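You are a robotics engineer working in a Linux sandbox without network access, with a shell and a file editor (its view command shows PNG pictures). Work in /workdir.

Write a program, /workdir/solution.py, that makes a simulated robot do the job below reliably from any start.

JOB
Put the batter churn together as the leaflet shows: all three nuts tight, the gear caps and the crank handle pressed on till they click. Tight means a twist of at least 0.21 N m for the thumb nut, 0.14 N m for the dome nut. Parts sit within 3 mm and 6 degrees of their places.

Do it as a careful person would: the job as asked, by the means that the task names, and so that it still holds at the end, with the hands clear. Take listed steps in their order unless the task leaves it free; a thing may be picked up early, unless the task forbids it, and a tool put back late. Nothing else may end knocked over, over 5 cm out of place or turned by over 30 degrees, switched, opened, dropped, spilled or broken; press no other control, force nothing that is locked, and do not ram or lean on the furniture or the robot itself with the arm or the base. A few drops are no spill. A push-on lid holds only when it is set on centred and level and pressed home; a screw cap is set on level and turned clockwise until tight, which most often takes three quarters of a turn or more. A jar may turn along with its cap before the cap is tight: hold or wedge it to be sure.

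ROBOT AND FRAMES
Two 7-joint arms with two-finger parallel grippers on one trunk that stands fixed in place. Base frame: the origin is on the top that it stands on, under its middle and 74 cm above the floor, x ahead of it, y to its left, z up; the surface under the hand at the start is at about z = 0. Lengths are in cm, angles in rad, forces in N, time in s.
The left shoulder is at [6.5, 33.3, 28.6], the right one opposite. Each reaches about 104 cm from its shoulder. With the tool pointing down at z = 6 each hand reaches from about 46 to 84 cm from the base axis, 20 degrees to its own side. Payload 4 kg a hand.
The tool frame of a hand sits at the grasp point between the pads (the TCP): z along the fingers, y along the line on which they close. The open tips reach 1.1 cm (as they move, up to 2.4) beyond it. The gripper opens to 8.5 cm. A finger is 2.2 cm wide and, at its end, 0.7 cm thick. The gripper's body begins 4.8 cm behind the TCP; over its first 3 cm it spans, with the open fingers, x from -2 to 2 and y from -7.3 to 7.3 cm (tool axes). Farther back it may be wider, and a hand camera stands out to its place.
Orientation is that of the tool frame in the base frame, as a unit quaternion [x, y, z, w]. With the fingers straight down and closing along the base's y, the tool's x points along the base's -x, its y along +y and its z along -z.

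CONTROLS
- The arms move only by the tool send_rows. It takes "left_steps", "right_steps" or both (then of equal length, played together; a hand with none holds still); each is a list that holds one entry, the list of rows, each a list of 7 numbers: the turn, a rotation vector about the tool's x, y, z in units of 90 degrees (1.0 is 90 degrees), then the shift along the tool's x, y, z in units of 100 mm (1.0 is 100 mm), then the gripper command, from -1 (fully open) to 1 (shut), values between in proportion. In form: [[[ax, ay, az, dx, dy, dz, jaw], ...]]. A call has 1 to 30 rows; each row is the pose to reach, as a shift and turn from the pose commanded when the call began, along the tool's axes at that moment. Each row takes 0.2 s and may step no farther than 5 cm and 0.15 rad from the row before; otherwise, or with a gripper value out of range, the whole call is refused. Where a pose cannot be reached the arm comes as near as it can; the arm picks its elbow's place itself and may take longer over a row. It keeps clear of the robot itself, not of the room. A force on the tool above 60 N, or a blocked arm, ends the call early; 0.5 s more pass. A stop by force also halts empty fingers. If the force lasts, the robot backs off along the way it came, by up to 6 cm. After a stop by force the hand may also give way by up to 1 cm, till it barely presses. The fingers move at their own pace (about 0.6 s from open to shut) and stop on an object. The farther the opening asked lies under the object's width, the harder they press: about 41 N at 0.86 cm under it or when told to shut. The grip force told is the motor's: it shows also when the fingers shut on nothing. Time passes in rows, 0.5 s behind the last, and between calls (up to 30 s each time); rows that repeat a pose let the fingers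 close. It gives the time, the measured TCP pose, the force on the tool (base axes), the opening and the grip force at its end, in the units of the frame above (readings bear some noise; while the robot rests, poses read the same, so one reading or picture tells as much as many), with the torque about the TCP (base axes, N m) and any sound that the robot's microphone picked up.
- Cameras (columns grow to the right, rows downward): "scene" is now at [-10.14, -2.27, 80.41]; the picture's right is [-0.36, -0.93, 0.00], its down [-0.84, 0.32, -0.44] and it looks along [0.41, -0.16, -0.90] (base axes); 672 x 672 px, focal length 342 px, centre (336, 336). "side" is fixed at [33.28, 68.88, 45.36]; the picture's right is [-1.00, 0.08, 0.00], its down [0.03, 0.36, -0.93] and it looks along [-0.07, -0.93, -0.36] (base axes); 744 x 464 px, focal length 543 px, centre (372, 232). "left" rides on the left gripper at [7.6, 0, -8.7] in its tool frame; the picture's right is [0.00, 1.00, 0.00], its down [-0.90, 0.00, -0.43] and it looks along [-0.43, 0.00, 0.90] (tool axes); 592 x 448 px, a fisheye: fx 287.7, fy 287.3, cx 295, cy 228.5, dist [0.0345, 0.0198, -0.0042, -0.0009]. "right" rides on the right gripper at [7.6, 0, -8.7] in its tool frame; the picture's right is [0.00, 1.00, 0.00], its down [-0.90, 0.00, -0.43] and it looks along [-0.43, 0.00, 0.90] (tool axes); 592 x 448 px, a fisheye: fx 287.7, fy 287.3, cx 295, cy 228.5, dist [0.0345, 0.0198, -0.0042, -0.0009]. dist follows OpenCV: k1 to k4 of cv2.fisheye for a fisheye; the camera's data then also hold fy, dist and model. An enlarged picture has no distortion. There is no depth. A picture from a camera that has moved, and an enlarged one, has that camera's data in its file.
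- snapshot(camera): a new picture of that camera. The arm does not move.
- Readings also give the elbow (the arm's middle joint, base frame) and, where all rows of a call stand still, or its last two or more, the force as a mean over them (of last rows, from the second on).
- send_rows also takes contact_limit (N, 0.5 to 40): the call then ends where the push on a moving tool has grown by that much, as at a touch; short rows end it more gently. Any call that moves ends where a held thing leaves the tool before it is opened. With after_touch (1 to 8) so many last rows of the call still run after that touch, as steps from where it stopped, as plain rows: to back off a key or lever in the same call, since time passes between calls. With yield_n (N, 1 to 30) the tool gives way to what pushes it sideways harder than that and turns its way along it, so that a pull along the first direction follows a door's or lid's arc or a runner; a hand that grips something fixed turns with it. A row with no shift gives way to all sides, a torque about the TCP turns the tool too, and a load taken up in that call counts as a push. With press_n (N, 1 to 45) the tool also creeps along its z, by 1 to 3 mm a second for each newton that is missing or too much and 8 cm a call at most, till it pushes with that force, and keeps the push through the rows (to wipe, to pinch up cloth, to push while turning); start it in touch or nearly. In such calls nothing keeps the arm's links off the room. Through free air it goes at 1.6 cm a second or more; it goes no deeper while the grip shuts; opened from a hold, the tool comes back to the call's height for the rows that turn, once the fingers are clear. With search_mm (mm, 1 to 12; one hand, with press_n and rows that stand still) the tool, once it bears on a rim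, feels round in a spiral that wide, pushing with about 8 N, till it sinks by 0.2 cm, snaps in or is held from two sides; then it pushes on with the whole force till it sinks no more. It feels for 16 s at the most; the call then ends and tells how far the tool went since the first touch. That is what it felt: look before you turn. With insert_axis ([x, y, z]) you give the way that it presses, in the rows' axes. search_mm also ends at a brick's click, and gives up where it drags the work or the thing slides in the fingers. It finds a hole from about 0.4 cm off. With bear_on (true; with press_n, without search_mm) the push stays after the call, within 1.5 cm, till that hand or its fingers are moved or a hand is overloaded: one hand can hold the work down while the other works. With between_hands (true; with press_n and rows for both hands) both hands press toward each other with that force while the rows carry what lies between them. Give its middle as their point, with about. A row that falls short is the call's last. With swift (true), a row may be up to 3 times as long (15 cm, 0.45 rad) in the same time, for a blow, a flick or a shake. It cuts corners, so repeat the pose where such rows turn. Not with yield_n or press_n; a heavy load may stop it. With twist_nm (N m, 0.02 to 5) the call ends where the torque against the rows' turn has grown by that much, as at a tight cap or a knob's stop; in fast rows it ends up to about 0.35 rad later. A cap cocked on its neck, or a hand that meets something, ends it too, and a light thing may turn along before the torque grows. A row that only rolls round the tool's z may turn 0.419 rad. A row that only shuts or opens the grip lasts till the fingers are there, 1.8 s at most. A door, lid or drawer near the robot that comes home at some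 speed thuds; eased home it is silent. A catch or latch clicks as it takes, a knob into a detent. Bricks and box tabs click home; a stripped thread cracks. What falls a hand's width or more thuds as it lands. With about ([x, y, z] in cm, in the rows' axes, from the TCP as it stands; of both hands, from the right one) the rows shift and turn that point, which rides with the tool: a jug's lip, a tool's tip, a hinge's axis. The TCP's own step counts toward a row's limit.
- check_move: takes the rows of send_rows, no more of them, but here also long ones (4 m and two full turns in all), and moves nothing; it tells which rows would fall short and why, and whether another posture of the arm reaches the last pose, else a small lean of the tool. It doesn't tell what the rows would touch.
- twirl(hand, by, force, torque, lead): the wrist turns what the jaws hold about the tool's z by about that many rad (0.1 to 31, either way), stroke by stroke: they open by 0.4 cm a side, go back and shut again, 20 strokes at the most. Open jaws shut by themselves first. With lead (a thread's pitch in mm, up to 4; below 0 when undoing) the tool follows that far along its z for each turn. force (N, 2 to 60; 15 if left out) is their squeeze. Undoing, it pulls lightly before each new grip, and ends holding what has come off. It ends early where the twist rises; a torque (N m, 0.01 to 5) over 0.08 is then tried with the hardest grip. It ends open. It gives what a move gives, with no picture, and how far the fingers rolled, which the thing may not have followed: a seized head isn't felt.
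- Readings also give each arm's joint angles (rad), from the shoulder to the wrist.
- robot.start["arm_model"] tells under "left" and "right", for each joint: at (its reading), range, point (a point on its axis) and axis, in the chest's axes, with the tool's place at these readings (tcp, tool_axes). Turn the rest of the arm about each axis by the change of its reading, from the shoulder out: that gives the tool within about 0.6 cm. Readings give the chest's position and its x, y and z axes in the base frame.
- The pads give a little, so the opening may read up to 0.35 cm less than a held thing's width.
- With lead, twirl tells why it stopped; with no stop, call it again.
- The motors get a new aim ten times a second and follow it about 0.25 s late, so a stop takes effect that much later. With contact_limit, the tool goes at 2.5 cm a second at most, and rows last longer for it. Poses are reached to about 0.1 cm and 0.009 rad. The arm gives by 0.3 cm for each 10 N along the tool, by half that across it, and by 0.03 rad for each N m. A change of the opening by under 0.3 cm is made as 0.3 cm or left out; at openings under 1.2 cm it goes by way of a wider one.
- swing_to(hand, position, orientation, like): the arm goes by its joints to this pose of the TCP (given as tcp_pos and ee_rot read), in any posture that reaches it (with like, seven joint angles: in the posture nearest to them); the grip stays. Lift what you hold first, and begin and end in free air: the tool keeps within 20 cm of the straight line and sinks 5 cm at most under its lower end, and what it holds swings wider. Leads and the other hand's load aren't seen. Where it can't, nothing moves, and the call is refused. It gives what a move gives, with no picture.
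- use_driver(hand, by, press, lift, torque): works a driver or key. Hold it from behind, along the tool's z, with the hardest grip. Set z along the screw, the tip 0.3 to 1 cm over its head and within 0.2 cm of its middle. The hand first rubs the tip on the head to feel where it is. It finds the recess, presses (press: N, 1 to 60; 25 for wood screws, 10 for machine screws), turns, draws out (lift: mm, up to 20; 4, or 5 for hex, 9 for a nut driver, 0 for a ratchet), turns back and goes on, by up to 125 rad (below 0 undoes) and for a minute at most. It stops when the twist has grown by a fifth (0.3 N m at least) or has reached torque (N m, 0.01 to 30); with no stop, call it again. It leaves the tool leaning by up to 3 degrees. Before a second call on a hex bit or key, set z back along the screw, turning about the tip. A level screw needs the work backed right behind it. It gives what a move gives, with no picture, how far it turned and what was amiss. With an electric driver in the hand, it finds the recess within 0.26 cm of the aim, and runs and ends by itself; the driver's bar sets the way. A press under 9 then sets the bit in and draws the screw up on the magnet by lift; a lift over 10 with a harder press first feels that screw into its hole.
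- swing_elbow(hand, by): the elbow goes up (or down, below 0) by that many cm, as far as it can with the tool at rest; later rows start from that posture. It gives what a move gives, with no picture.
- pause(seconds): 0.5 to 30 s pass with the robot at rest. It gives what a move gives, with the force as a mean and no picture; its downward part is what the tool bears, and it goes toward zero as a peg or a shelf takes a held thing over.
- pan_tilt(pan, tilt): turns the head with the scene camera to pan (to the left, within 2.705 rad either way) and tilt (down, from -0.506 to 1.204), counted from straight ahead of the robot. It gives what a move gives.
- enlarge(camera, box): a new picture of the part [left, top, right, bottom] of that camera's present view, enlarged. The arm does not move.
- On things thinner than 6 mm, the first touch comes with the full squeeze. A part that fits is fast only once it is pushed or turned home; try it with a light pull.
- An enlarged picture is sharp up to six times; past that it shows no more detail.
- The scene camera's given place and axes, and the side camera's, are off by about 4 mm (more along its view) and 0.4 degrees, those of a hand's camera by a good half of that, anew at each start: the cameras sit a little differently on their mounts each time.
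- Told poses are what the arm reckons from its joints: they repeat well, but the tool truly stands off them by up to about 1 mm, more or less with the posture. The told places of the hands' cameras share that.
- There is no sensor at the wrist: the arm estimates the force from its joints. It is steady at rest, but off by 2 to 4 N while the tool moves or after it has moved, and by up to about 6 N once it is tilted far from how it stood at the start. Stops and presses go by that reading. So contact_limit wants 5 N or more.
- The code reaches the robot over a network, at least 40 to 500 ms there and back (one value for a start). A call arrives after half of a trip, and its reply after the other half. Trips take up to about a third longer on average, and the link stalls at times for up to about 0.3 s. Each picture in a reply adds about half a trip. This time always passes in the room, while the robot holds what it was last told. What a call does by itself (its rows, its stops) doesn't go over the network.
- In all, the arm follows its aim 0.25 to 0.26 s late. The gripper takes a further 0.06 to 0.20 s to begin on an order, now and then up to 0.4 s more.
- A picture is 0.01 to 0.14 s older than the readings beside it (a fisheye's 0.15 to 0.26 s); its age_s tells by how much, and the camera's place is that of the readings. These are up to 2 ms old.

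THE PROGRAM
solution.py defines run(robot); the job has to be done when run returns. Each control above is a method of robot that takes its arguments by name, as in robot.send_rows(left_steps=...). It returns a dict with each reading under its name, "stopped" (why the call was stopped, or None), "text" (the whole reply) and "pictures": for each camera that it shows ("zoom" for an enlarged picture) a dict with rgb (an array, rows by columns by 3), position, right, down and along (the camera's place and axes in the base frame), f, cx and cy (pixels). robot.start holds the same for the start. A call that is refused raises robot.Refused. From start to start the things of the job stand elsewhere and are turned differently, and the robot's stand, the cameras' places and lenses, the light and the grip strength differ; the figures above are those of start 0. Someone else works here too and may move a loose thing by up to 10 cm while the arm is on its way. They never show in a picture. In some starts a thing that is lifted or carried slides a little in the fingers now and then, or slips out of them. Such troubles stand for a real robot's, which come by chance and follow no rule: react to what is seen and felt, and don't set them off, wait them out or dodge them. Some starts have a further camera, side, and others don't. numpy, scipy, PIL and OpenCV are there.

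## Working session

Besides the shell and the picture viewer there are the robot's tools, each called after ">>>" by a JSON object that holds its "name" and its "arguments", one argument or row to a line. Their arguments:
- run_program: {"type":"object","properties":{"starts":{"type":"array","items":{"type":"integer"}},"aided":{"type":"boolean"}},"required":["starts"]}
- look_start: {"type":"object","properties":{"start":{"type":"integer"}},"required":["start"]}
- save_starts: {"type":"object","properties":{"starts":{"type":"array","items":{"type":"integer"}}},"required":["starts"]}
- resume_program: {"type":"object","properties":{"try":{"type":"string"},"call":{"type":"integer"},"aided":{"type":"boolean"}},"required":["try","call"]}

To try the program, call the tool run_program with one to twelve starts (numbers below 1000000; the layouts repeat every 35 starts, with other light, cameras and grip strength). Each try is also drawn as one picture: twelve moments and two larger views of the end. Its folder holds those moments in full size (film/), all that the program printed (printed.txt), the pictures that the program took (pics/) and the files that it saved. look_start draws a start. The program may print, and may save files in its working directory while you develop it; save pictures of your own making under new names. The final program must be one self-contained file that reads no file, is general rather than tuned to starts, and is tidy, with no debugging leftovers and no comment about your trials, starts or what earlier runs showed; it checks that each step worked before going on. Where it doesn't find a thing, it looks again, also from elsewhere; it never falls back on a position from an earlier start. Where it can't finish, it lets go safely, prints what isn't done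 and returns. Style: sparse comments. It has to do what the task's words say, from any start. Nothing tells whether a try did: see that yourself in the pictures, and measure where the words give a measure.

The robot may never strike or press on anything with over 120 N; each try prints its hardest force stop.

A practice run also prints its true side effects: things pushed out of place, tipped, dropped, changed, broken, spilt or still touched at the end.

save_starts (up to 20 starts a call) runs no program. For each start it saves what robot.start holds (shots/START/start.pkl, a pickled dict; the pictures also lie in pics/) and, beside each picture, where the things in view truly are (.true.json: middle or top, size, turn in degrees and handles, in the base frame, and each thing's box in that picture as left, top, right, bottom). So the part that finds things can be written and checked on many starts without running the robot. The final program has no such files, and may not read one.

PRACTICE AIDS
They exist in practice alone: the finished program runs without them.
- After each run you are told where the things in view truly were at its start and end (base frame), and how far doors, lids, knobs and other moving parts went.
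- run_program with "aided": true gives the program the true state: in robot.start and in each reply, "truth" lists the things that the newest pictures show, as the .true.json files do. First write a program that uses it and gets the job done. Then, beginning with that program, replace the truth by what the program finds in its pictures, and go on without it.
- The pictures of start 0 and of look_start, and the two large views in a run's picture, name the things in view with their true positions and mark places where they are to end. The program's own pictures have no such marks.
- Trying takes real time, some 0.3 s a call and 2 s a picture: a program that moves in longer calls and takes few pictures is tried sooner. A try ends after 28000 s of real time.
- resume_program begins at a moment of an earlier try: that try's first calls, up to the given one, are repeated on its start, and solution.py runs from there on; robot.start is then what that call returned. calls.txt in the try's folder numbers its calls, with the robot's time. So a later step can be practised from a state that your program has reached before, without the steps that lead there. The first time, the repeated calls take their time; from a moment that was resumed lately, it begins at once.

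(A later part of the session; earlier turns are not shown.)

```bash
cd /workdir && cat src/e_world.py
```

```text
# ---------------------------------------------------------------- things

FLAT = (0.5, 0.5, 0.1, 0.004, 0.004, 0.2)
LOOSE = (0.5, 0.5, 0.5, 0.2, 0.2, 0.2)
UPRIGHT_LEANS = (0, 0.15, 0.3, 0.45, 0.6, -0.2, -0.4)
STEEP_LEANS = (0.75, 0.9, 1.1, 1.5, -0.6, -0.8, -1.1, -1.5)
LOW_LEANS = (0, 0.35, -0.35, 0.6, -0.6, 0.8, -0.8, 0.95)

Grasp = collections.namedtuple("Grasp", "pose width")


def pinch(width, lowest, lean=0.0):
    """The tool's pose on an upright part, closing along y, with the pads ending at a height."""
    side = 1 if lean >= 0 else -1
    corner = shift(-side * (1.1 - 1.15 * abs(lean)), 0, lowest) @ DOWN @ turn(Y, lean)
    return corner @ shift(side * 1.1, 0, -tip_reach(width))


def turns(count, period=2 * PI):
    return [turn(UP, k * period / count) for k in range(count)]


def rolls(axis, *angles):
    return [turn(axis, angle) for angle in angles]


class Kind:
    """What a thing looks like and how it is held.

    patch: its colour, the middle of that colour and the patch's half sizes. folds: its symmetry about z, 0 if round.
    spots: (x, y, z, radius) of what is worth a close look. hold: the width between the pads and their lowest z.
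    rests: how it is found. falls: how else it may lie, and drum how it looks then. lays: how it may be set down.
    waists: (x, z, width, closing axis) of where it can be gripped lying down.
    """

    def __init__(self, name, shape, patch, folds=0, count=1, spots=None, hold=None, leans=UPRIGHT_LEANS,
                 sides=(np.eye(4),), twins=(), rests=(np.eye(4),), outline=None, spread=FLAT, keyed=True,
                 falls=(), drum=None, lays=(np.eye(4),), waists=()):
        self.name, self.shape, self.folds, self.count, self.twins = name, shape, folds, count, twins
        self.colour, self.mark, self.size = patch[0], np.array(patch[1], float), patch[2:]
        self.rests, self.outline, self.spread, self.drum = rests, outline or shape, spread, drum
        self.falls, self.lays, self.waists = [self.grounded(fall) for fall in falls], lays, waists
        low, high = shape.cloud.min(0), shape.cloud.max(0)
        self.top, self.middle = high[2], (low + high) / 2
        self.radius = np.linalg.norm(shape.cloud - self.middle, axis=1).max()
        self.spots = np.array(spots or [(*self.middle, self.radius + 0.8)], float)
        self.hold, self.sides = hold, sides
        if hold:
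            self.usual, self.steep = self.grasps(leans), self.grasps(STEEP_LEANS)
        self.keys = folds if keyed else 0
        self.symmetries = turns(self.keys or 24)

    def grounded(self, pose):
        return shift(z=-apply(pose, self.shape.cloud)[:, 2].min()) @ pose

    def model(self, pose):
        return self.drum if self.drum and tilt_of(pose) > 0.8 else self.shape

    def levelled(self, pose):
        """The pose with a round part spun so that its y lies level."""
        return pose if self.keys or abs(pose[2, 2]) > 0.95 else along(pose[:3, 3], pose[:3, 2], UP)

    def grasps(self, leans):
        return [Grasp(side @ pinch(*self.hold, lean), self.hold[0]) for lean in leans for side in self.sides]

    def low_grasps(self, pose):
        """Grasps on the thing lying down, as deep as what it lies on allows."""
        pose, grasps = self.levelled(pose), []
        floor = apply(pose, self.shape.cloud)[:, 2].min()
        for x, z, width, axis in self.waists if tilt_of(pose) > 0.3 else ():
            point = apply(pose, (x, 0, z))
            across = np.cross(UP, pose[:3, 2]) + 0.05 * pose[:3, 1] if axis is None else pose[:3, :3] @ axis
            for way, lean in itertools.product(turns(2), LOW_LEANS if abs(across[2]) < 0.3 else ()):
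                tool = upright((*point[:2], 0), np.arctan2(-across[0], across[1])) @ way
                grasps.append(Grasp(inverse(pose) @ tool @ pinch(width, max(floor + 0.17, point[2] - 0.9), lean), width))
        return grasps


def tipped(tilt, height):
    return shift(z=height) @ turn(Y, tilt)


ANY_TILT = rolls(Y, 0.5, 1.05, PI / 2, 2.1, 2.6, PI)
FOOT = Kind("foot", foot_shape(), ("red", (0, 0, 1.2), 13, 7.5), 2, spots=[(x, 0, 11.3, 2.2) for x in (POST_X, -POST_X)])
TRAY = Kind("tray", tray_shape(), ("grey", (0, 0, 0.4), 14.5, 8.3), 2)
RACK = Kind("rack", rack_shape(), ("wood", (0, 0, 4), 12, 2.7), 1)
LEAFLET = Kind("leaflet", leaflet_shape(), ("grey", (0, 0, 0), 15, 21), 1)
BOWL = Kind("bowl", bowl_shape(), ("grey", (0, 0, 5), 8, 7.9), hold=(0.3, 5.2), falls=rolls(Y, 0.15, 0.35),
            sides=[shift(0, 7.82, 6.3) @ turn(X, -0.12) @ shift(z=-6.3)])
BRIDGE = Kind("bridge", bridge_shape(), ("red", (0, 0, 0), 12.5, 2.7), 2, hold=(0.8, 2.4), sides=turns(12, PI),
              spots=[(9.2, 0, 0, 4.2), (-9.2, 0, 0, 4.2), (0, 0, 2.5, 5.5)], spread=LOOSE,
              rests=[shift(z=z) @ turn(X, roll) for z, roll in ((1.2, 0), (3, 0), (3, 0.3), (3, -0.3), (3, 0.55), (3, -0.55))],
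              falls=rolls(X, 1.5, -1.5, 2.04, -2.04) + rolls(Y, 0.25, -0.25, 2.68, -2.68),
              lays=rolls(X, 0, 0.5, 0.9) + rolls(Y, 0.6), waists=[(0, 3.3, 0.8, None), (0, -0.6, 5.4, Y)])
THUMB_NUT = Kind("thumb nut", thumb_nut_shape(), ("brass", (0, 0, 0.9), 1.3, 1.3), count=2, hold=(2.76, 0.2),
                 twins=turns(4, PI / 12), falls=ANY_TILT[:3], drum=drum_shape(1.36, 1.2, BRASS), lays=rolls(Y, 0, 0.4),
                 waists=[(0, 0.6, 2.76, None)])
WIPER = Kind("wiper", wiper_shape(), ("green", (0, 0, 1.2), 1.1, 1.1), 2, 2, hold=(1.6, 0.25), rests=[shift(z=8.0)],
             outline=wiper_shape().above(-3.6), drum=wiper_shape(), spread=(0.5, 0.5, 0.2, 0.03, 0.03, 0.2),
             falls=rolls(X, 1.2, 1.48, 1.8) + rolls(Y, 1.54),
             lays=rolls(X, 1.48) + rolls(Y, 1.54, 0.8) + rolls(X, 0.8), waists=[(0, 1.65, 1.78, X), (0, 1.65, 1.6, Y)])
BEATER = Kind("beater", beater_shape() + peg_shape() + cage_shape(), ("white", (0, 0, -0.1), 1.4, 1.4), 4, 2, hold=(0.7, 1.25),
              leans=(0, -0.25, 0.25, -0.5, -0.65, -0.8, -0.95), twins=turns(9, PI / 2), outline=beater_shape(),
              spread=LOOSE, keyed=False, rests=[tipped(1.52, 1.9), tipped(1.2, 4.4), tipped(0.89, 6.6), tipped(0.1, 9.4)],
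              falls=rolls(Y, 1.9), lays=rolls(Y, 1.52, 1.1), waists=[(0, 0.1, 3.8, None), (0, -6.2, 2.45, None)])
SMALL_GEAR = Kind("small gear", small_gear_shape(), ("white", (0, 0, 1.4), 1.2, 1.2), 4, 2, hold=(2.35, 0.3),
                  sides=turns(8, PI / 2), twins=turns(4, PI / 2), falls=ANY_TILT[:3], drum=drum_shape(1.25, 1.8),
                  lays=rolls(Y, 0, 0.35), waists=[(0, 1.0, 2.4, None)])
CAP = Kind("gear cap", cap_shape(), ("black", (0, 0, 0.7), 0.9, 0.9), count=2, hold=(1.6, 0.2), falls=ANY_TILT,
           lays=rolls(Y, 0, 0.35, PI / 2), waists=[(0, 0.55, 1.6, None)])
LARGE_GEAR = Kind("large gear", large_gear_shape(), ("white", (0, 0, 2), 2.1, 2.1), 4, hold=(1.48, 3.5),
                  twins=turns(LARGE_TEETH), falls=rolls(Y, 0.4, PI / 2, 2.0), lays=rolls(Y, 0, 0.5),
                  drum=drum_shape(2.23, 1.4).cone(1.4, 3.4, 1.25, top=ANY, base=False).slab(ring(0.9, 8), 3.4, 4.5),
                  waists=[(0, 2.6, 2.5, None)])
CRANK = Kind("crank arm", crank_shape(), ("red", (3, 0, 0.8), 3.8, 1.3), 1, hold=(3.0, 0.15), sides=turns(2),
             falls=[turn(Y, 0.11) @ fall for fall in rolls(X, PI / 2, -PI / 2)] + rolls(Y, 0.25, -0.25, 2.96),
             lays=rolls(X, 0, 0.8, -0.8) + rolls(Y, 0.8, -0.8, 1.1, -1.1),
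             waists=[(2.5, 0.55, 1.1, UP), (0, 0.55, 3.0, Y), (4, 0.55, 2.35, Y)])
DOME_NUT = Kind("dome nut", dome_nut_shape(), ("white", (0, 0, 1.2), 1.2, 1.2), hold=(2.5, 0.2), falls=ANY_TILT,
                lays=rolls(Y, 0, 0.35, PI / 2), waists=[(0, 0.65, 2.5, None)])
HANDLE = Kind("crank handle", handle_shape(), ("black", (0, 0, 2), 1.3, 1.3), hold=(2.45, 1.2), falls=rolls(Y, 1.0, 1.45, 2.0),
              waists=[(0, 2.5, 2.45, None)])
LARGE = (FOOT, TRAY, BRIDGE, BOWL)
SMALL = (WIPER, CRANK, THUMB_NUT, LARGE_GEAR, SMALL_GEAR, HANDLE, CAP, DOME_NUT, BEATER)
DECKS = {TRAY: TRAY_TOP, FOOT: FOOT_TOP, RACK: 4.0, BRIDGE: 0.0, BOWL: 0.1}


class Thing:
    def __init__(self, kind, pose, score=1.0):
        self.kind, self.pose, self.score, self.fitted = kind, pose, score, False

    @property
    def body(self):
        return self.kind.shape.moved(self.pose)

    @property
    def middle(self):
        return apply(self.pose, self.kind.middle)


class Seat:
    """A part's place on another thing, or on the table.

    entry: how far above that place the part first meets it. spots: where to look, from that place.
    ways: the turns in which it may go there. play: how far above that place it counts as home.
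    sag: how it settles once it is let go.
    """

    def __init__(self, host, offset, entry=0.0, spots=(), marks=None, ways=(np.eye(4),), play=0.3, clicks=False,
                 sag=np.eye(4)):
        self.host, self.offset, self.entry, self.ways, self.play, self.clicks = host, offset, entry, ways, play, clicks
        self.spots, self.sag, self.part = np.array(spots, float), sag, None
        self.marks = marks or host and host.kind.shape.moved(inverse(offset))

    @property
    def pose(self):
        return self.host.pose @ self.offset if self.host else self.offset

    @property
    def axis(self):
        return self.pose[:3, 2] if self.host else UP


def recognise(kind, views, poses, reach, step, cover, spread=None):
    """The best fit of a kind of thing near any of the poses."""
    spread = spread or kind.spread
    if kind.model(poses[0]) is kind.drum:
        return locate(kind.drum, views, poses, lattice(reach, step), step, spread, cover, 4)
    fit = locate(kind.outline, views, poses, lattice(reach, step), step, spread, cover)
    if kind.twins and fit.score > 0.15:
        twins = scan(kind.shape, views, [fit.pose @ twin for twin in kind.twins], np.zeros((1, 3)), 0.05, cover)
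        fit = max((Fit(kind.shape, views, pose, spread, 0.2, cover) for pose in twins), key=lambda fit: fit.score)
    return fit


def any_way(kind, views, guesses, reach, step, cover, fallen):
    """The best fit of a thing as it rests or, if things have fallen, in whatever way it lies clearly better."""
    fit = recognise(kind, views, guesses(kind.rests), reach, step, cover)
    others = [recognise(kind, views, guesses([fall]), reach, step, cover, LOOSE) for fall in kind.falls if fallen]
    return max([fit] + others, key=lambda other: other.score + 0.06 * (other is fit))


def headings(kind, pose):
    """The turns about the vertical in which a thing that lies like this looks different."""
    if tilt_of(pose) > 0.05 and pose[2, 2] > -0.999:
        reach = np.linalg.norm(apply(pose, kind.outline.cloud - kind.mark)[:, :2] - pose[:2, 3], axis=1).max()
        return np.linspace(0, 2 * PI, int(np.clip(8 * reach, 24, 60)), endpoint=False)
    return np.arange(0, 2 * PI / kind.folds, 0.2) if kind.folds else [0.0]


def spun(kind, views, pose, spread, cover):
    """The best fit of a thing that is about in place but may have turned."""
    fit = Fit(kind.shape, views, pose, spread, 0.3, cover)
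    if kind.folds and kind in SMALL:
        poses = [fit.pose @ turn(UP, yaw) for yaw in np.arange(-PI / kind.folds, PI / kind.folds, 0.065)]
        fit = max(fit, locate(kind.shape, views, poses, lattice(0.08, 0.04), 0.04, spread, cover, 5), key=lambda fit: fit.score)
    return fit


class Scene:
    """Where the things and the walls are. A thing with no score is only thought to be where it last was."""
    SURE, LIKELY = 0.55, 0.4

    def __init__(self):
        self.things, self.letdowns, self.upset = [], [], set()
        self.clutter = MAST.cloud[:1]
        self.right_wall = None

    def all(self, kind):
        return [thing for thing in self.things if thing.kind is kind]

    def one(self, kind):
        return next(iter(self.all(kind)), None)

    def loose(self, kind):
        return [thing for thing in self.all(kind) if thing.score and not thing.fitted]

    def lacks(self, kind, score=0.0):
        return sum(thing.score > score for thing in self.all(kind)) < kind.count

    @property
    def walls(self):
        """The x of the far wall, against which the leaflet stands, and the y of the right one."""
        leaflet = self.one(LEAFLET)
        return (leaflet.pose[0, 3] + LEAFLET_DEPTH if leaflet else 66.0), self.right_wall or -42.0

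    def on_table(self, points):
        far, right = self.walls
        x, y = points[..., 0], points[..., 1]
        return (x < far + 3) & (y > (self.right_wall or -88) + 0.5) & (y < (right + 119 if self.right_wall else 88))

    def floor(self, point):
        """The height of what lies under a point."""
        heights = [0.0]
        for thing in self.things:
            if thing.kind in DECKS and tilt_of(thing.pose) < 0.1:
                deck = DECKS[thing.kind] + thing.pose[2, 3] * (thing.fitted or thing.kind is BRIDGE)
                if (abs(apply(inverse(thing.pose), point)[:2]) < thing.kind.size).all() and point[2] > deck - 0.6:
                    heights.append(deck)
        return max(heights)

    def points(self, without):
        return np.concatenate([MAST.cloud[:1]] + [apply(thing.pose, thing.kind.shape.cloud)
                                                for thing in self.things if thing not in without])

    def cover(self, without=(), near=None):
        things = [thing for thing in self.things if thing.score and thing not in without]
        if near is not None:
            things = [thing for thing in things if apart(thing.middle, near) < thing.kind.radius + 14]
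        cover = Shape()
        cover.solids = [planes for thing in things for planes in thing.body.solids]
        return cover

    def note(self, kind, fit):
        """Takes in a find, unless better ones already account for its place or its kind."""
        found = Thing(kind, fit.pose, fit.score)
        found.score *= 0.8 ** sum(thing.kind is kind and apart(thing.middle, found.middle) < 1 for thing in self.letdowns)
        near = 2.0 if kind not in (CAP, HANDLE) else 1.4
        rivals = [thing for thing in self.things if not thing.fitted and (thing.kind in SMALL) == (kind in SMALL)
                  and np.linalg.norm(thing.middle - found.middle) < near]
        if len([thing for thing in self.all(kind) if thing not in rivals]) >= kind.count:
            rivals.append(min(self.all(kind), key=lambda thing: (thing.score + thing.fitted, apart(thing.middle, found.middle))))
        if fit.score > self.LIKELY and all(thing.score < found.score and not thing.fitted for thing in rivals):
            self.things = [thing for thing in self.things if thing not in rivals] + [found]

    def unexplained(self, chart, bare=(RACK,)):
        """The cells of a map that lie on the table and show no thing known for sure, but for some kinds."""
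        points = chart.POINTS[::2, ::2]
        known = self.cover([thing for thing in self.things if thing.score < self.SURE and thing.kind in SMALL or thing.kind in bare])
        free = ~known.hides(points.reshape(-1, 3) * (1, 1, 0.6), chart.view.eye, -0.3).reshape(points.shape[:2])
        free &= self.on_table(points)
        return cv2.resize(free.astype(np.uint8), chart.valid.shape[::-1], interpolation=cv2.INTER_NEAREST) > 0

    def guesses(self, kind, patch, eye, rests):
        """Poses in which a kind of thing would show as this patch."""
        def sighted(z):
            return eye + (patch[:3, 3] - eye) * (z - eye[2]) / (patch[2, 3] - eye[2])

        floors = {self.floor(sighted(z + 0.5)) for z in ((0, 1.2, 4, BRIDGE_TOP) if kind in self.upset else (0,))}
        poses = []
        for rest, floor in itertools.product(rests, floors if kind in SMALL and rests is not WIPER.rests else [0.0]):
            yaws = headings(kind, rest)
            if kind.size[0] > 1.5 * kind.size[1]:
                yaws = [yaw_of(patch) + k * PI + swing for k in range(2 // kind.folds) for swing in (-0.06, 0, 0.06)]
            for yaw in yaws:
                pose = upright((0, 0, floor), yaw) @ rest
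                mark = apply(pose, kind.mark)
                poses.append(frame(sighted(mark[2]) - mark) @ pose)
        return poses

    def identify(self, kind, patch, eye, views, cover):
        reach, step = (1.0, 0.25) if kind in SMALL else (2.5, 0.5)
        return any_way(kind, views, lambda rests: self.guesses(kind, patch, eye, rests), reach, step, cover, kind in self.upset)

    def refine(self, thing, views, pose, cover):
        """A thing's pose in views from two sides: flat on what it stands on, unless it clearly lies otherwise."""
        kind, middle = thing.kind, apply(pose, thing.kind.middle)
        fits = [(0.0, Fit(kind.model(pose), views, pose, LOOSE, 0.3, cover))]
        if kind.spread is FLAT and tilt_of(pose) < 0.3:
            prior = upright((*pose[:2, 3], thing.pose[2, 3] if thing.fitted else self.floor(middle)), yaw_of(pose))
            fits.append((0.08, Fit(kind.shape, views, pose, FLAT, 0.3, cover, prior)))
        if kind in self.upset and kind in SMALL and not thing.fitted:
            def guesses(rests):
                ways = [turn(UP, yaw) @ rest for rest in rests for yaw in headings(kind, rest)]
                return [frame(middle - apply(way, kind.middle)) @ way for way in ways]

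            fits.append((-0.05, any_way(kind, views, guesses, 0.4, 0.2, cover, True)))
        return max(fits, key=lambda fit: fit[0] + fit[1].score)[1]

    def find_large(self, chart, views):
        self.right_wall = self.right_wall or chart.right_edge()
        if self.lacks(LEAFLET, self.SURE):
            poses = [upright((51, y, 0), yaw) for y in range(-40, 41, 10) for yaw in (-0.08, -0.04, 0, 0.04, 0.08)]
            fit = locate(LEAFLET.shape, views, poses, lattice(7, 0.7), 0.7, FLAT, keep=5)
            if fit.count > 55:
                self.note(LEAFLET, fit)
        for kind in LARGE:
            for thing in self.loose(kind) if len(views) > 1 else ():
                fit = recognise(kind, views, [thing.pose], 0.8, 0.4, self.cover([thing]), LOOSE if kind in self.upset else None)
                if fit.score > self.LIKELY or kind in self.upset:
                    thing.pose, thing.score = fit.pose, fit.score
            if self.lacks(kind, self.SURE if kind in self.upset else 0):
                cover, bare = self.cover(self.all(kind)), (RACK, kind)
                for patch in chart.patches(kind.colour, *kind.size, self.unexplained(chart, bare))[:3]:
                    fit = self.identify(kind, patch, chart.view.eye, views, cover)
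                    dbg('  large', kind.name, patch[:2, 3], round(fit.score, 2), fit.count)
                    if fit.count > 45:
                        self.note(kind, fit)
        if self.loose(BRIDGE) and len(self.clutter) == 1:
            around = lattice(16, 2)
            self.clutter = around[np.linalg.norm(around, axis=1) < 16.5] + self.one(BRIDGE).middle * (1, 1, 0)

    def find_rack(self, view):
        """Finds the rack from a wiper that stands in it, and with it the other wiper."""
        poses = [upright(wiper.pose[:3, 3] * (1, 1, 0), yaw_of(wiper.pose) + flip + swing) @ shift(-slot)
                 for wiper in self.loose(WIPER) for flip in (0, PI) for swing in (-0.1, 0, 0.1) for slot in (4.85, 10.35)]
        poses += [rack.pose for rack in self.all(RACK)]
        if poses:
            self.note(RACK, recognise(RACK, [view], poses, 1.0, 0.5, self.cover(self.all(RACK))))

    def find_small(self, chart, hand):
        view, close_ups = chart.view, []
        chart.tray = (abs(apply(inverse(self.one(TRAY).pose), chart.POINTS)[..., :2]) < np.add(TRAY.size, 0.2)).all(-1)
        for kind in SMALL:
            patches = []
            for bare in ((RACK,), (RACK, FOOT, BRIDGE))[:self.lacks(kind, self.SURE) * (1 + (kind in self.upset))]:
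                found = chart.patches(kind.colour, *kind.size, self.unexplained(chart, bare))
                patches += [patch for patch in found if np.linalg.norm(patch[:3, 3] - view.eye) < 68
                            and all(apart(patch[:3, 3], other[:3, 3]) > 0.5 for other in patches)][:kind.count + 7]
            for patch in patches:
                ball = patch[:3, 3] + kind.radius * np.r_[np.eye(3), -np.eye(3)] * (1, 1, 0)
                close_up = next((other for other in close_ups if other.shows(ball).all()), None)
                if close_up is None:
                    close_up = hand.look(patch[:3, 3], kind.radius * (1.5 if kind is WIPER in self.upset else 1) + 3)
                    close_ups.append(close_up)
                cover = self.cover([thing for thing in self.things if thing.kind in SMALL], patch[:3, 3])
                fit = self.identify(kind, patch, view.eye, [close_up], cover)
                dbg('  small', kind.name, patch[:2, 3], round(fit.score, 2), fit.count, round(tilt_of(fit.pose), 2))
                self.note(kind, fit)
                if not self.lacks(kind, self.SURE):
                    break
            if kind is WIPER and self.lacks(RACK):
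                self.find_rack(view)
```

```bash
cd /workdir && cat src/f_plan.py src/g_robot.py
```

```text
# ---------------------------------------------------------------- planning

SHELF_DEPTH, SHELF_LOW, SHELF_HIGH = 25.0, 68.5, 105.0
CORNERS = np.array(list(itertools.product((0, 1), repeat=3)))


def thinned(points, cell):
    return points[np.unique(np.round(points / cell), axis=0, return_index=True)[1]]


class Space:
    """What one arm has to keep clear of."""

    def __init__(self, scene, hand, without=(), other_joints=None):
        self.hand, self.linkage = hand, hand.linkage
        other = hand.other.linkage.shape(hand.other.joints if other_joints is None else other_joints)
        self.things = scene.points([*without, hand.load])
        self.bulk = np.concatenate([other.cloud, MAST.cloud])
        self.coarse = np.concatenate([thinned(self.things, 2.0), self.bulk])
        self.tree = cKDTree(np.concatenate([self.things, self.bulk]))
        self.tray = scene.one(TRAY)
        self.far, self.right = scene.walls

    def to_room(self, points):
        shelf = box_distance(points, np.array([self.far - SHELF_DEPTH, -200, SHELF_LOW]), np.array([200, 200, SHELF_HIGH]))
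        return np.min([shelf, self.far - points[:, 0], points[:, 1] - self.right], 0)

    def to_table(self, points):
        heights = points[:, 2]
        if self.tray:
            half = np.array([*TRAY.size, TRAY_TOP])
            heights = np.minimum(heights, box_distance(apply(inverse(self.tray.pose), points), -half, half))
        return heights.min()

    def way_out(self, points, least=4.5):
        """How far these points have to rise to be clear of what is round them."""
        around = cKDTree(points[:, :2]).query(self.things[:, :2], distance_upper_bound=1.5)[0] < 1.5
        return max(least, self.things[around, 2].max(initial=1) + 1.5 - points[:, 2].min())

    def gap(self, joints, opening, tool=None, load=None):
        """The least room round the hand, the arm and the points of a load; bulky things are given more."""
        links = self.linkage.links(joints)
        tool = self.linkage.forward(joints)[0] if tool is None else tool
        boxes, local = hand_boxes(opening), inverse(tool)
        corners = np.where(CORNERS[:, None], boxes[:, 1], boxes[:, 0]).reshape(-1, 3)
        corners = apply(tool, np.r_[corners, corners * (1, -1, 1)])
        gaps = [self.to_room(corners).min() - 0.7, self.to_table(corners) + 0.3]
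        centre = apply(tool, (1, 0, -7))
        for points, extra in ((self.things, 0), (self.bulk, 1.5)):
            near = apply(local, points[((points - centre) ** 2).sum(1) < 15.5 ** 2])
            if len(near):
                near[:, 1] = abs(near[:, 1])
                gaps.append(box_distance(near[:, None], boxes[:, 0], boxes[:, 1]).min() - extra)
        for a, b, radius in links[1:]:
            line = a + np.linspace(0.15, 1, 8)[:, None] * (b - a)
            gaps += [link_distance(self.coarse, a, b).min() - radius - 1.2, self.to_room(line).min() - radius - 0.8]
        front = np.r_[corners, [links[3][0], links[3][1]]]
        body = np.r_[np.zeros(len(corners)), links[3][2], links[3][2]]
        if load is not None:
            load = apply(tool, load)
            gaps += [self.tree.query(load)[0].min(), self.to_table(load) + 0.3, self.to_room(load).min() - 0.7]
            front, body = np.r_[front, load], np.r_[body, np.zeros(len(load))]
        gaps += [(link_distance(front, a, b) - body).min() - radius - 1.5 for a, b, radius in links[:2]]
        return min(gaps)

    def reach(self, tool, opening, load=None):
        """The joint angles for a tool pose and the room there; no room if it is out of reach."""
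        joints = self.linkage.solve(tool)
        return (None, -9.0) if joints is None else (joints, self.gap(joints, opening, tool, load))

    def straight(self, a, b, opening, load=None):
        way = six_of(inverse(a) @ b)
        count = int(np.linalg.norm(way[:3]) / 1.5) + 2
        return min(self.reach(a @ twist(way * share), opening, load)[1] for share in np.linspace(0, 1, count))

    def passable(self, a, b, opening, load, margin):
        count = int(abs((b - a) * (1.5, 1.5, 1.5, 1.5, 1, 1, 0.4)).max() / 0.06) + 3
        ends = [self.gap(joints, opening, load=load) for joints in (a, b)]
        for k in sorted(range(1, count), key=lambda k: k % 4):
            wanted = min(margin, ends[0] - 0.15 + 0.25 * (k - 1), ends[1] - 0.15 + 0.25 * (count - 1 - k))
            if self.gap(a + (b - a) * k / count, opening, load=load) < wanted:
                return False
        return True

    def waypoints(self, start, goal, dice):
        """Poses over both ends of a way and high over the table; with dice, random ones as well."""
        base = self.linkage.shoulder * (1, 1, 0)
        for joints in (start, goal):
            tool = self.linkage.forward(joints)[0]
            inward = unit((0.8 * base + 28 * X - tool[:3, 3]) * (1, 1, 0))
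            for rise, draw in ((6, 0), (12, 0), (20, 0), (8, 10), (16, 12), (26, 8), (0, 14)):
                yield frame(min(rise, max(0, 36 - tool[2, 3])) * UP + draw * inward) @ tool
            for _ in range(25 if dice else 0):
                offset = dice.uniform((-14, -14, -2), (14, 14, 14))
                yield frame(offset) @ tool @ twist(np.r_[0, 0, 0, dice.normal(0, (0.15, 0.15, 0.5))])
        for angle, radius, z in itertools.product((-0.9, -0.45, 0, 0.45, 0.9), (26, 36), (30, 38)):
            yaw = angle - (start[6] + goal[6]) / 2 * self.linkage.signs[6]
            yield upright(base + radius * heading(angle) + z * UP, yaw) @ DOWN

    def route(self, start, goal, opening, load, dice):
        """Postures that lead from one to another in free air."""
        for margin, dice in ((1.8, None), (1.8, dice), (0.6, dice)):
            stops = (self.reach(pose, opening, load) for pose in self.waypoints(start, goal, dice))
            nodes = [start, goal] + [joints for joints, gap in stops if gap > margin]
            cost = np.array([[np.linalg.norm(a - b) + 0.3 for b in nodes] for a in nodes])
            checked = set()
            for _ in range(200):
                before = dijkstra(cost, indices=1, return_predecessors=True)[1]
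                if before[0] < 0:
                    break
                path = [0]
                while path[-1] != 1:
                    path.append(before[path[-1]])
                for i, j in zip(path, path[1:]):
                    if (i, j) not in checked and not self.passable(nodes[i], nodes[j], opening, load, margin):
                        cost[i, j] = cost[j, i] = np.inf
                        break
                    checked.add((i, j))
                else:
                    return [nodes[k] for k in path[1:]]
        raise Trouble("there is no free way for the arm")


# ---------------------------------------------------------------- getting about and looking round

TABLE = np.array(list(itertools.product(np.arange(6.0, 72, 4), np.arange(-86, 88, 4), [0])))


class Worker:
    def __init__(self, robot):
        readings = dict(robot.start)
        self.left, self.right = self.hands = [Hand(robot, side, readings) for side in ("left", "right")]
        self.left.other, self.right.other = self.right, self.left
        self.scene = Scene()
        self.failures, self.dice = 0, np.random.default_rng(0)

    def chance(self):
        """A random cost, so that a step that has failed is next tried in another way."""
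        return 0.4 * min(self.failures, 3) * self.dice.random()

    def travel(self, hand, target):
        goal = hand.linkage.solve(target)
        if goal is None:
            raise Trouble("a pose is out of reach")
        for stop in Space(self.scene, hand).route(hand.joints, goal, hand.opening, hand.load_points, self.dice):
            start, done = hand.joints, 0.0
            stride = 1 / (int(abs(stop - start)[:6].max() / 1.1) + 1)
            while done < 0.999:
                joints = start + (stop - start) * (done + stride)
                if hand.swing(target if stop is goal and done + stride > 0.999 else hand.linkage.forward(joints)[0], joints):
                    done += stride
                elif stride < 0.05:
                    raise Trouble("the arm finds no way")
                else:
                    stride /= 2

    def parking(self, hand):
        """The pose, as far out as the wall lets it, in which an arm waits."""
        outward = 1 if hand is self.left else -1
        space = Space(self.scene, hand)
        for angle in np.arange(1.2, -0.4, -0.15) * outward:
            pose = upright(hand.linkage.shoulder * (1, 1, 0) + 25 * heading(angle) + 35 * UP, angle) @ DOWN
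            corners = apply(pose, [(x, y, -8) for x in (-6, 10) for y in (-7.3, 7.3)])
            if space.to_room(corners).min() > 3:
                break
        return pose

    def space_alone(self, hand, without=()):
        """What an arm has to keep clear of once the other is parked."""
        return Space(self.scene, hand, without, hand.other.linkage.solve(self.parking(hand.other)))

    def park(self, hand):
        pose = self.parking(hand)
        if np.linalg.norm(hand.pose[:3, 3] - pose[:3, 3]) > 2:
            self.travel(hand, pose)

    def draw_back(self):
        """Brings the right elbow away from the wall and both hands out from under the shelf, without rising."""
        if self.right.read("elbow")[1] < self.right.linkage.shoulder[1] - 2:
            self.right.call("swing_elbow", hand="right", by=15)
        for hand in self.hands:
            if hand.pose[0, 3] > 33:
                hand.move(shift(32 - hand.pose[0, 3]) @ hand.pose)

    def vantages(self):
        """Poses over the table, and how clearly each of its spots shows from there."""
        fingers, eye = finger_shape(8.5), MOUNT[:3, 3]
        for hand, radius, angle, roll, z in itertools.product(self.hands, (28, 35, 43), np.arange(-1.8, 1.9, 0.3),
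                                                              (0, 1.2, -1.2, 2.3, -2.3), (34, 28)):
            base = hand.linkage.shoulder * (1, 1, 0)
            pose = upright(base + radius * heading(angle) + z * UP, angle + roll) @ DOWN @ turn(Y, 0.2)
            if hand.linkage.solve(pose) is not None:
                local = apply(inverse(pose), TABLE)
                seen = hand.lens.shows(local, 25) & ~fingers.hides(local, eye, -0.3)
                yield hand, pose, seen * ramp(np.linalg.norm(local - eye, axis=1), 80, 38)

    def lookouts(self, place=None):
        """Poses that each show the most of what has been seen least, above all round a place or else the tray."""
        options, seen = list(self.vantages()), np.zeros(len(TABLE))
        for _ in range(9):
            tray, worth = self.scene.one(TRAY), self.scene.on_table(TABLE) * 0.3 ** seen
            if place is not None or tray:
                distance = np.linalg.norm((TABLE - (tray.middle if place is None else place))[:, :2], axis=1)
                worth *= 1 + (8 if place is None else 40) * np.exp(-0.5 * (distance / 11) ** 2)
            options.sort(key=lambda option: -worth @ option[2] / (150 + apart(option[0].pose[:3, 3], option[1][:3, 3])))
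            spaces = {hand: self.space_alone(hand) for hand in self.hands}
            hand, pose, clarity = next((option for option in options if spaces[option[0]].reach(option[1], 8.5)[1] > 1.5), [None] * 3)
            if not hand:
                return
            self.park(hand.other)
            self.travel(hand, pose)
            if hand.opening < 8:
                hand.open(8.5)
            yield hand
            seen += clarity
            options = [option for option in options if apart(apply(option[1], MOUNT[:3, 3]), apply(pose, MOUNT[:3, 3])) > 8]

    def explore(self, kind, place=None):
        """Looks over the table from one place after another till all things are known, or at least one of this kind."""
        views, scene = [], self.scene
        if kind.falls:
            scene.upset.add(kind)
        for hand in self.lookouts(place):
            views.append(hand.glance())
            chart = Map(views[-1])
            scene.find_large(chart, views)
            if scene.one(TRAY):
                scene.find_small(chart, hand)
            lacking = [other for other in LARGE + SMALL if scene.lacks(other, Scene.SURE * (other in SMALL and len(views) < 4))]
            dbg('vantage', len(views), hand.side, hand.pose[:3, 3], 'lacking', [k.name for k in lacking])
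            if scene.right_wall and not lacking and len(views) > (kind in LARGE):
                break
        if _seen: report(scene, [u for v in _seen.values() for u in v], kind)
        if not scene.loose(kind):
            raise Trouble(f"no {kind.name} is to be seen")

    def search(self, lost, around=14):
        """Finds a lost thing anew, and the loose things round it."""
        self.scene.things = [thing for thing in self.scene.things if thing is not lost]
        for thing in self.scene.things:
            if not thing.fitted and thing.kind is not LEAFLET and apart(thing.middle, lost.middle) < around + thing.kind.radius:
                thing.score = 0.0
        self.explore(lost.kind, lost.middle)

    def calibrate(self, hand):
        """Finds how the camera sits on the hand, by turning the hand over the foot."""
        self.park(hand.other)
        foot, base = self.scene.one(FOOT), hand.linkage.shoulder * (1, 1, 0)
        out = foot.pose[:3, 3] - base
        place = base + unit(out) * np.clip(np.linalg.norm(out), 26, 58) + 25 * UP
        bearing, aside = np.arctan2(out[1], out[0]), np.cross(UP, unit(out))
        stations = []
        for roll, step in ((-2.2, 0), (-0.75, 0), (0.75, 0), (2.2, 0), (1.6, 7)):
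            poses = [upright(place + side * step * aside, bearing + roll) @ DOWN for side in (1, -1)]
            self.travel(hand, max(poses, key=lambda pose: Space(self.scene, hand).reach(pose, hand.opening)[1]))
            views = [hand.glance()]
            coarse = recognise(FOOT, views, [foot.pose], 1.2, 0.3, self.scene.cover([foot]))
            if coarse.score < 0.3:
                raise Lost(foot, "is not where it was")
            views += hand.inspect(coarse.pose, FOOT.spots)
            fit = locate(FOOT.shape, views, [coarse.pose], lattice(0.4, 0.1, np.eye(3)), 0.1, (0.5, 0.5, 0.5, 0.01, 0.01, 0.02))
            stations += [(view, fit.pose) for view in views]
        values, start = np.zeros(12), upright(foot.pose[:3, 3] * (1, 1, 0), yaw_of(foot.pose))
        spread = np.array([0.3] * 3 + [0.006] * 3 + [1, 1, 0.005, 0.002, 0.002, 0.05])
        for softness in (3, 1.5, 1):
            found = [matches(FOOT.shape, view, pose, 3 + softness) for view, pose in stations]

            def misses(values):
                camera, placed = MOUNT @ twist(values[:6]), start @ twist(values[6:])
                return np.concatenate([((view.pixels(apply(inverse(view.tool @ camera) @ placed, points)) - uv) * normal).sum(1)
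                                       for (view, _), (points, uv, normal, _) in zip(stations, found)])

            weight = np.concatenate([match[3] for match in found])
            values = solve(misses, values, spread, weight, softness, 6)[0]
            for view, _ in stations:
                view.pose = view.tool @ MOUNT @ twist(values[:6])
            stations = [(view, start @ twist(values[6:])) for view, _ in stations]
        quality = Fit(FOOT.shape, [view for view, _ in stations], stations[0][1], FLAT, 0.1).score
        dbg('calib', hand.side, values[:3], values[3:6] * 1000, 'foot', stations[0][1][:3, 3], 'med', np.median(abs(misses(values))).round(2), 'q', round(quality, 2))
        if quality < 0.5:
            raise Trouble("the views of the foot do not agree")
        hand.mount = MOUNT @ twist(values[:6])
        foot.pose = upright(stations[0][1][:3, 3], yaw_of(stations[0][1]))
```

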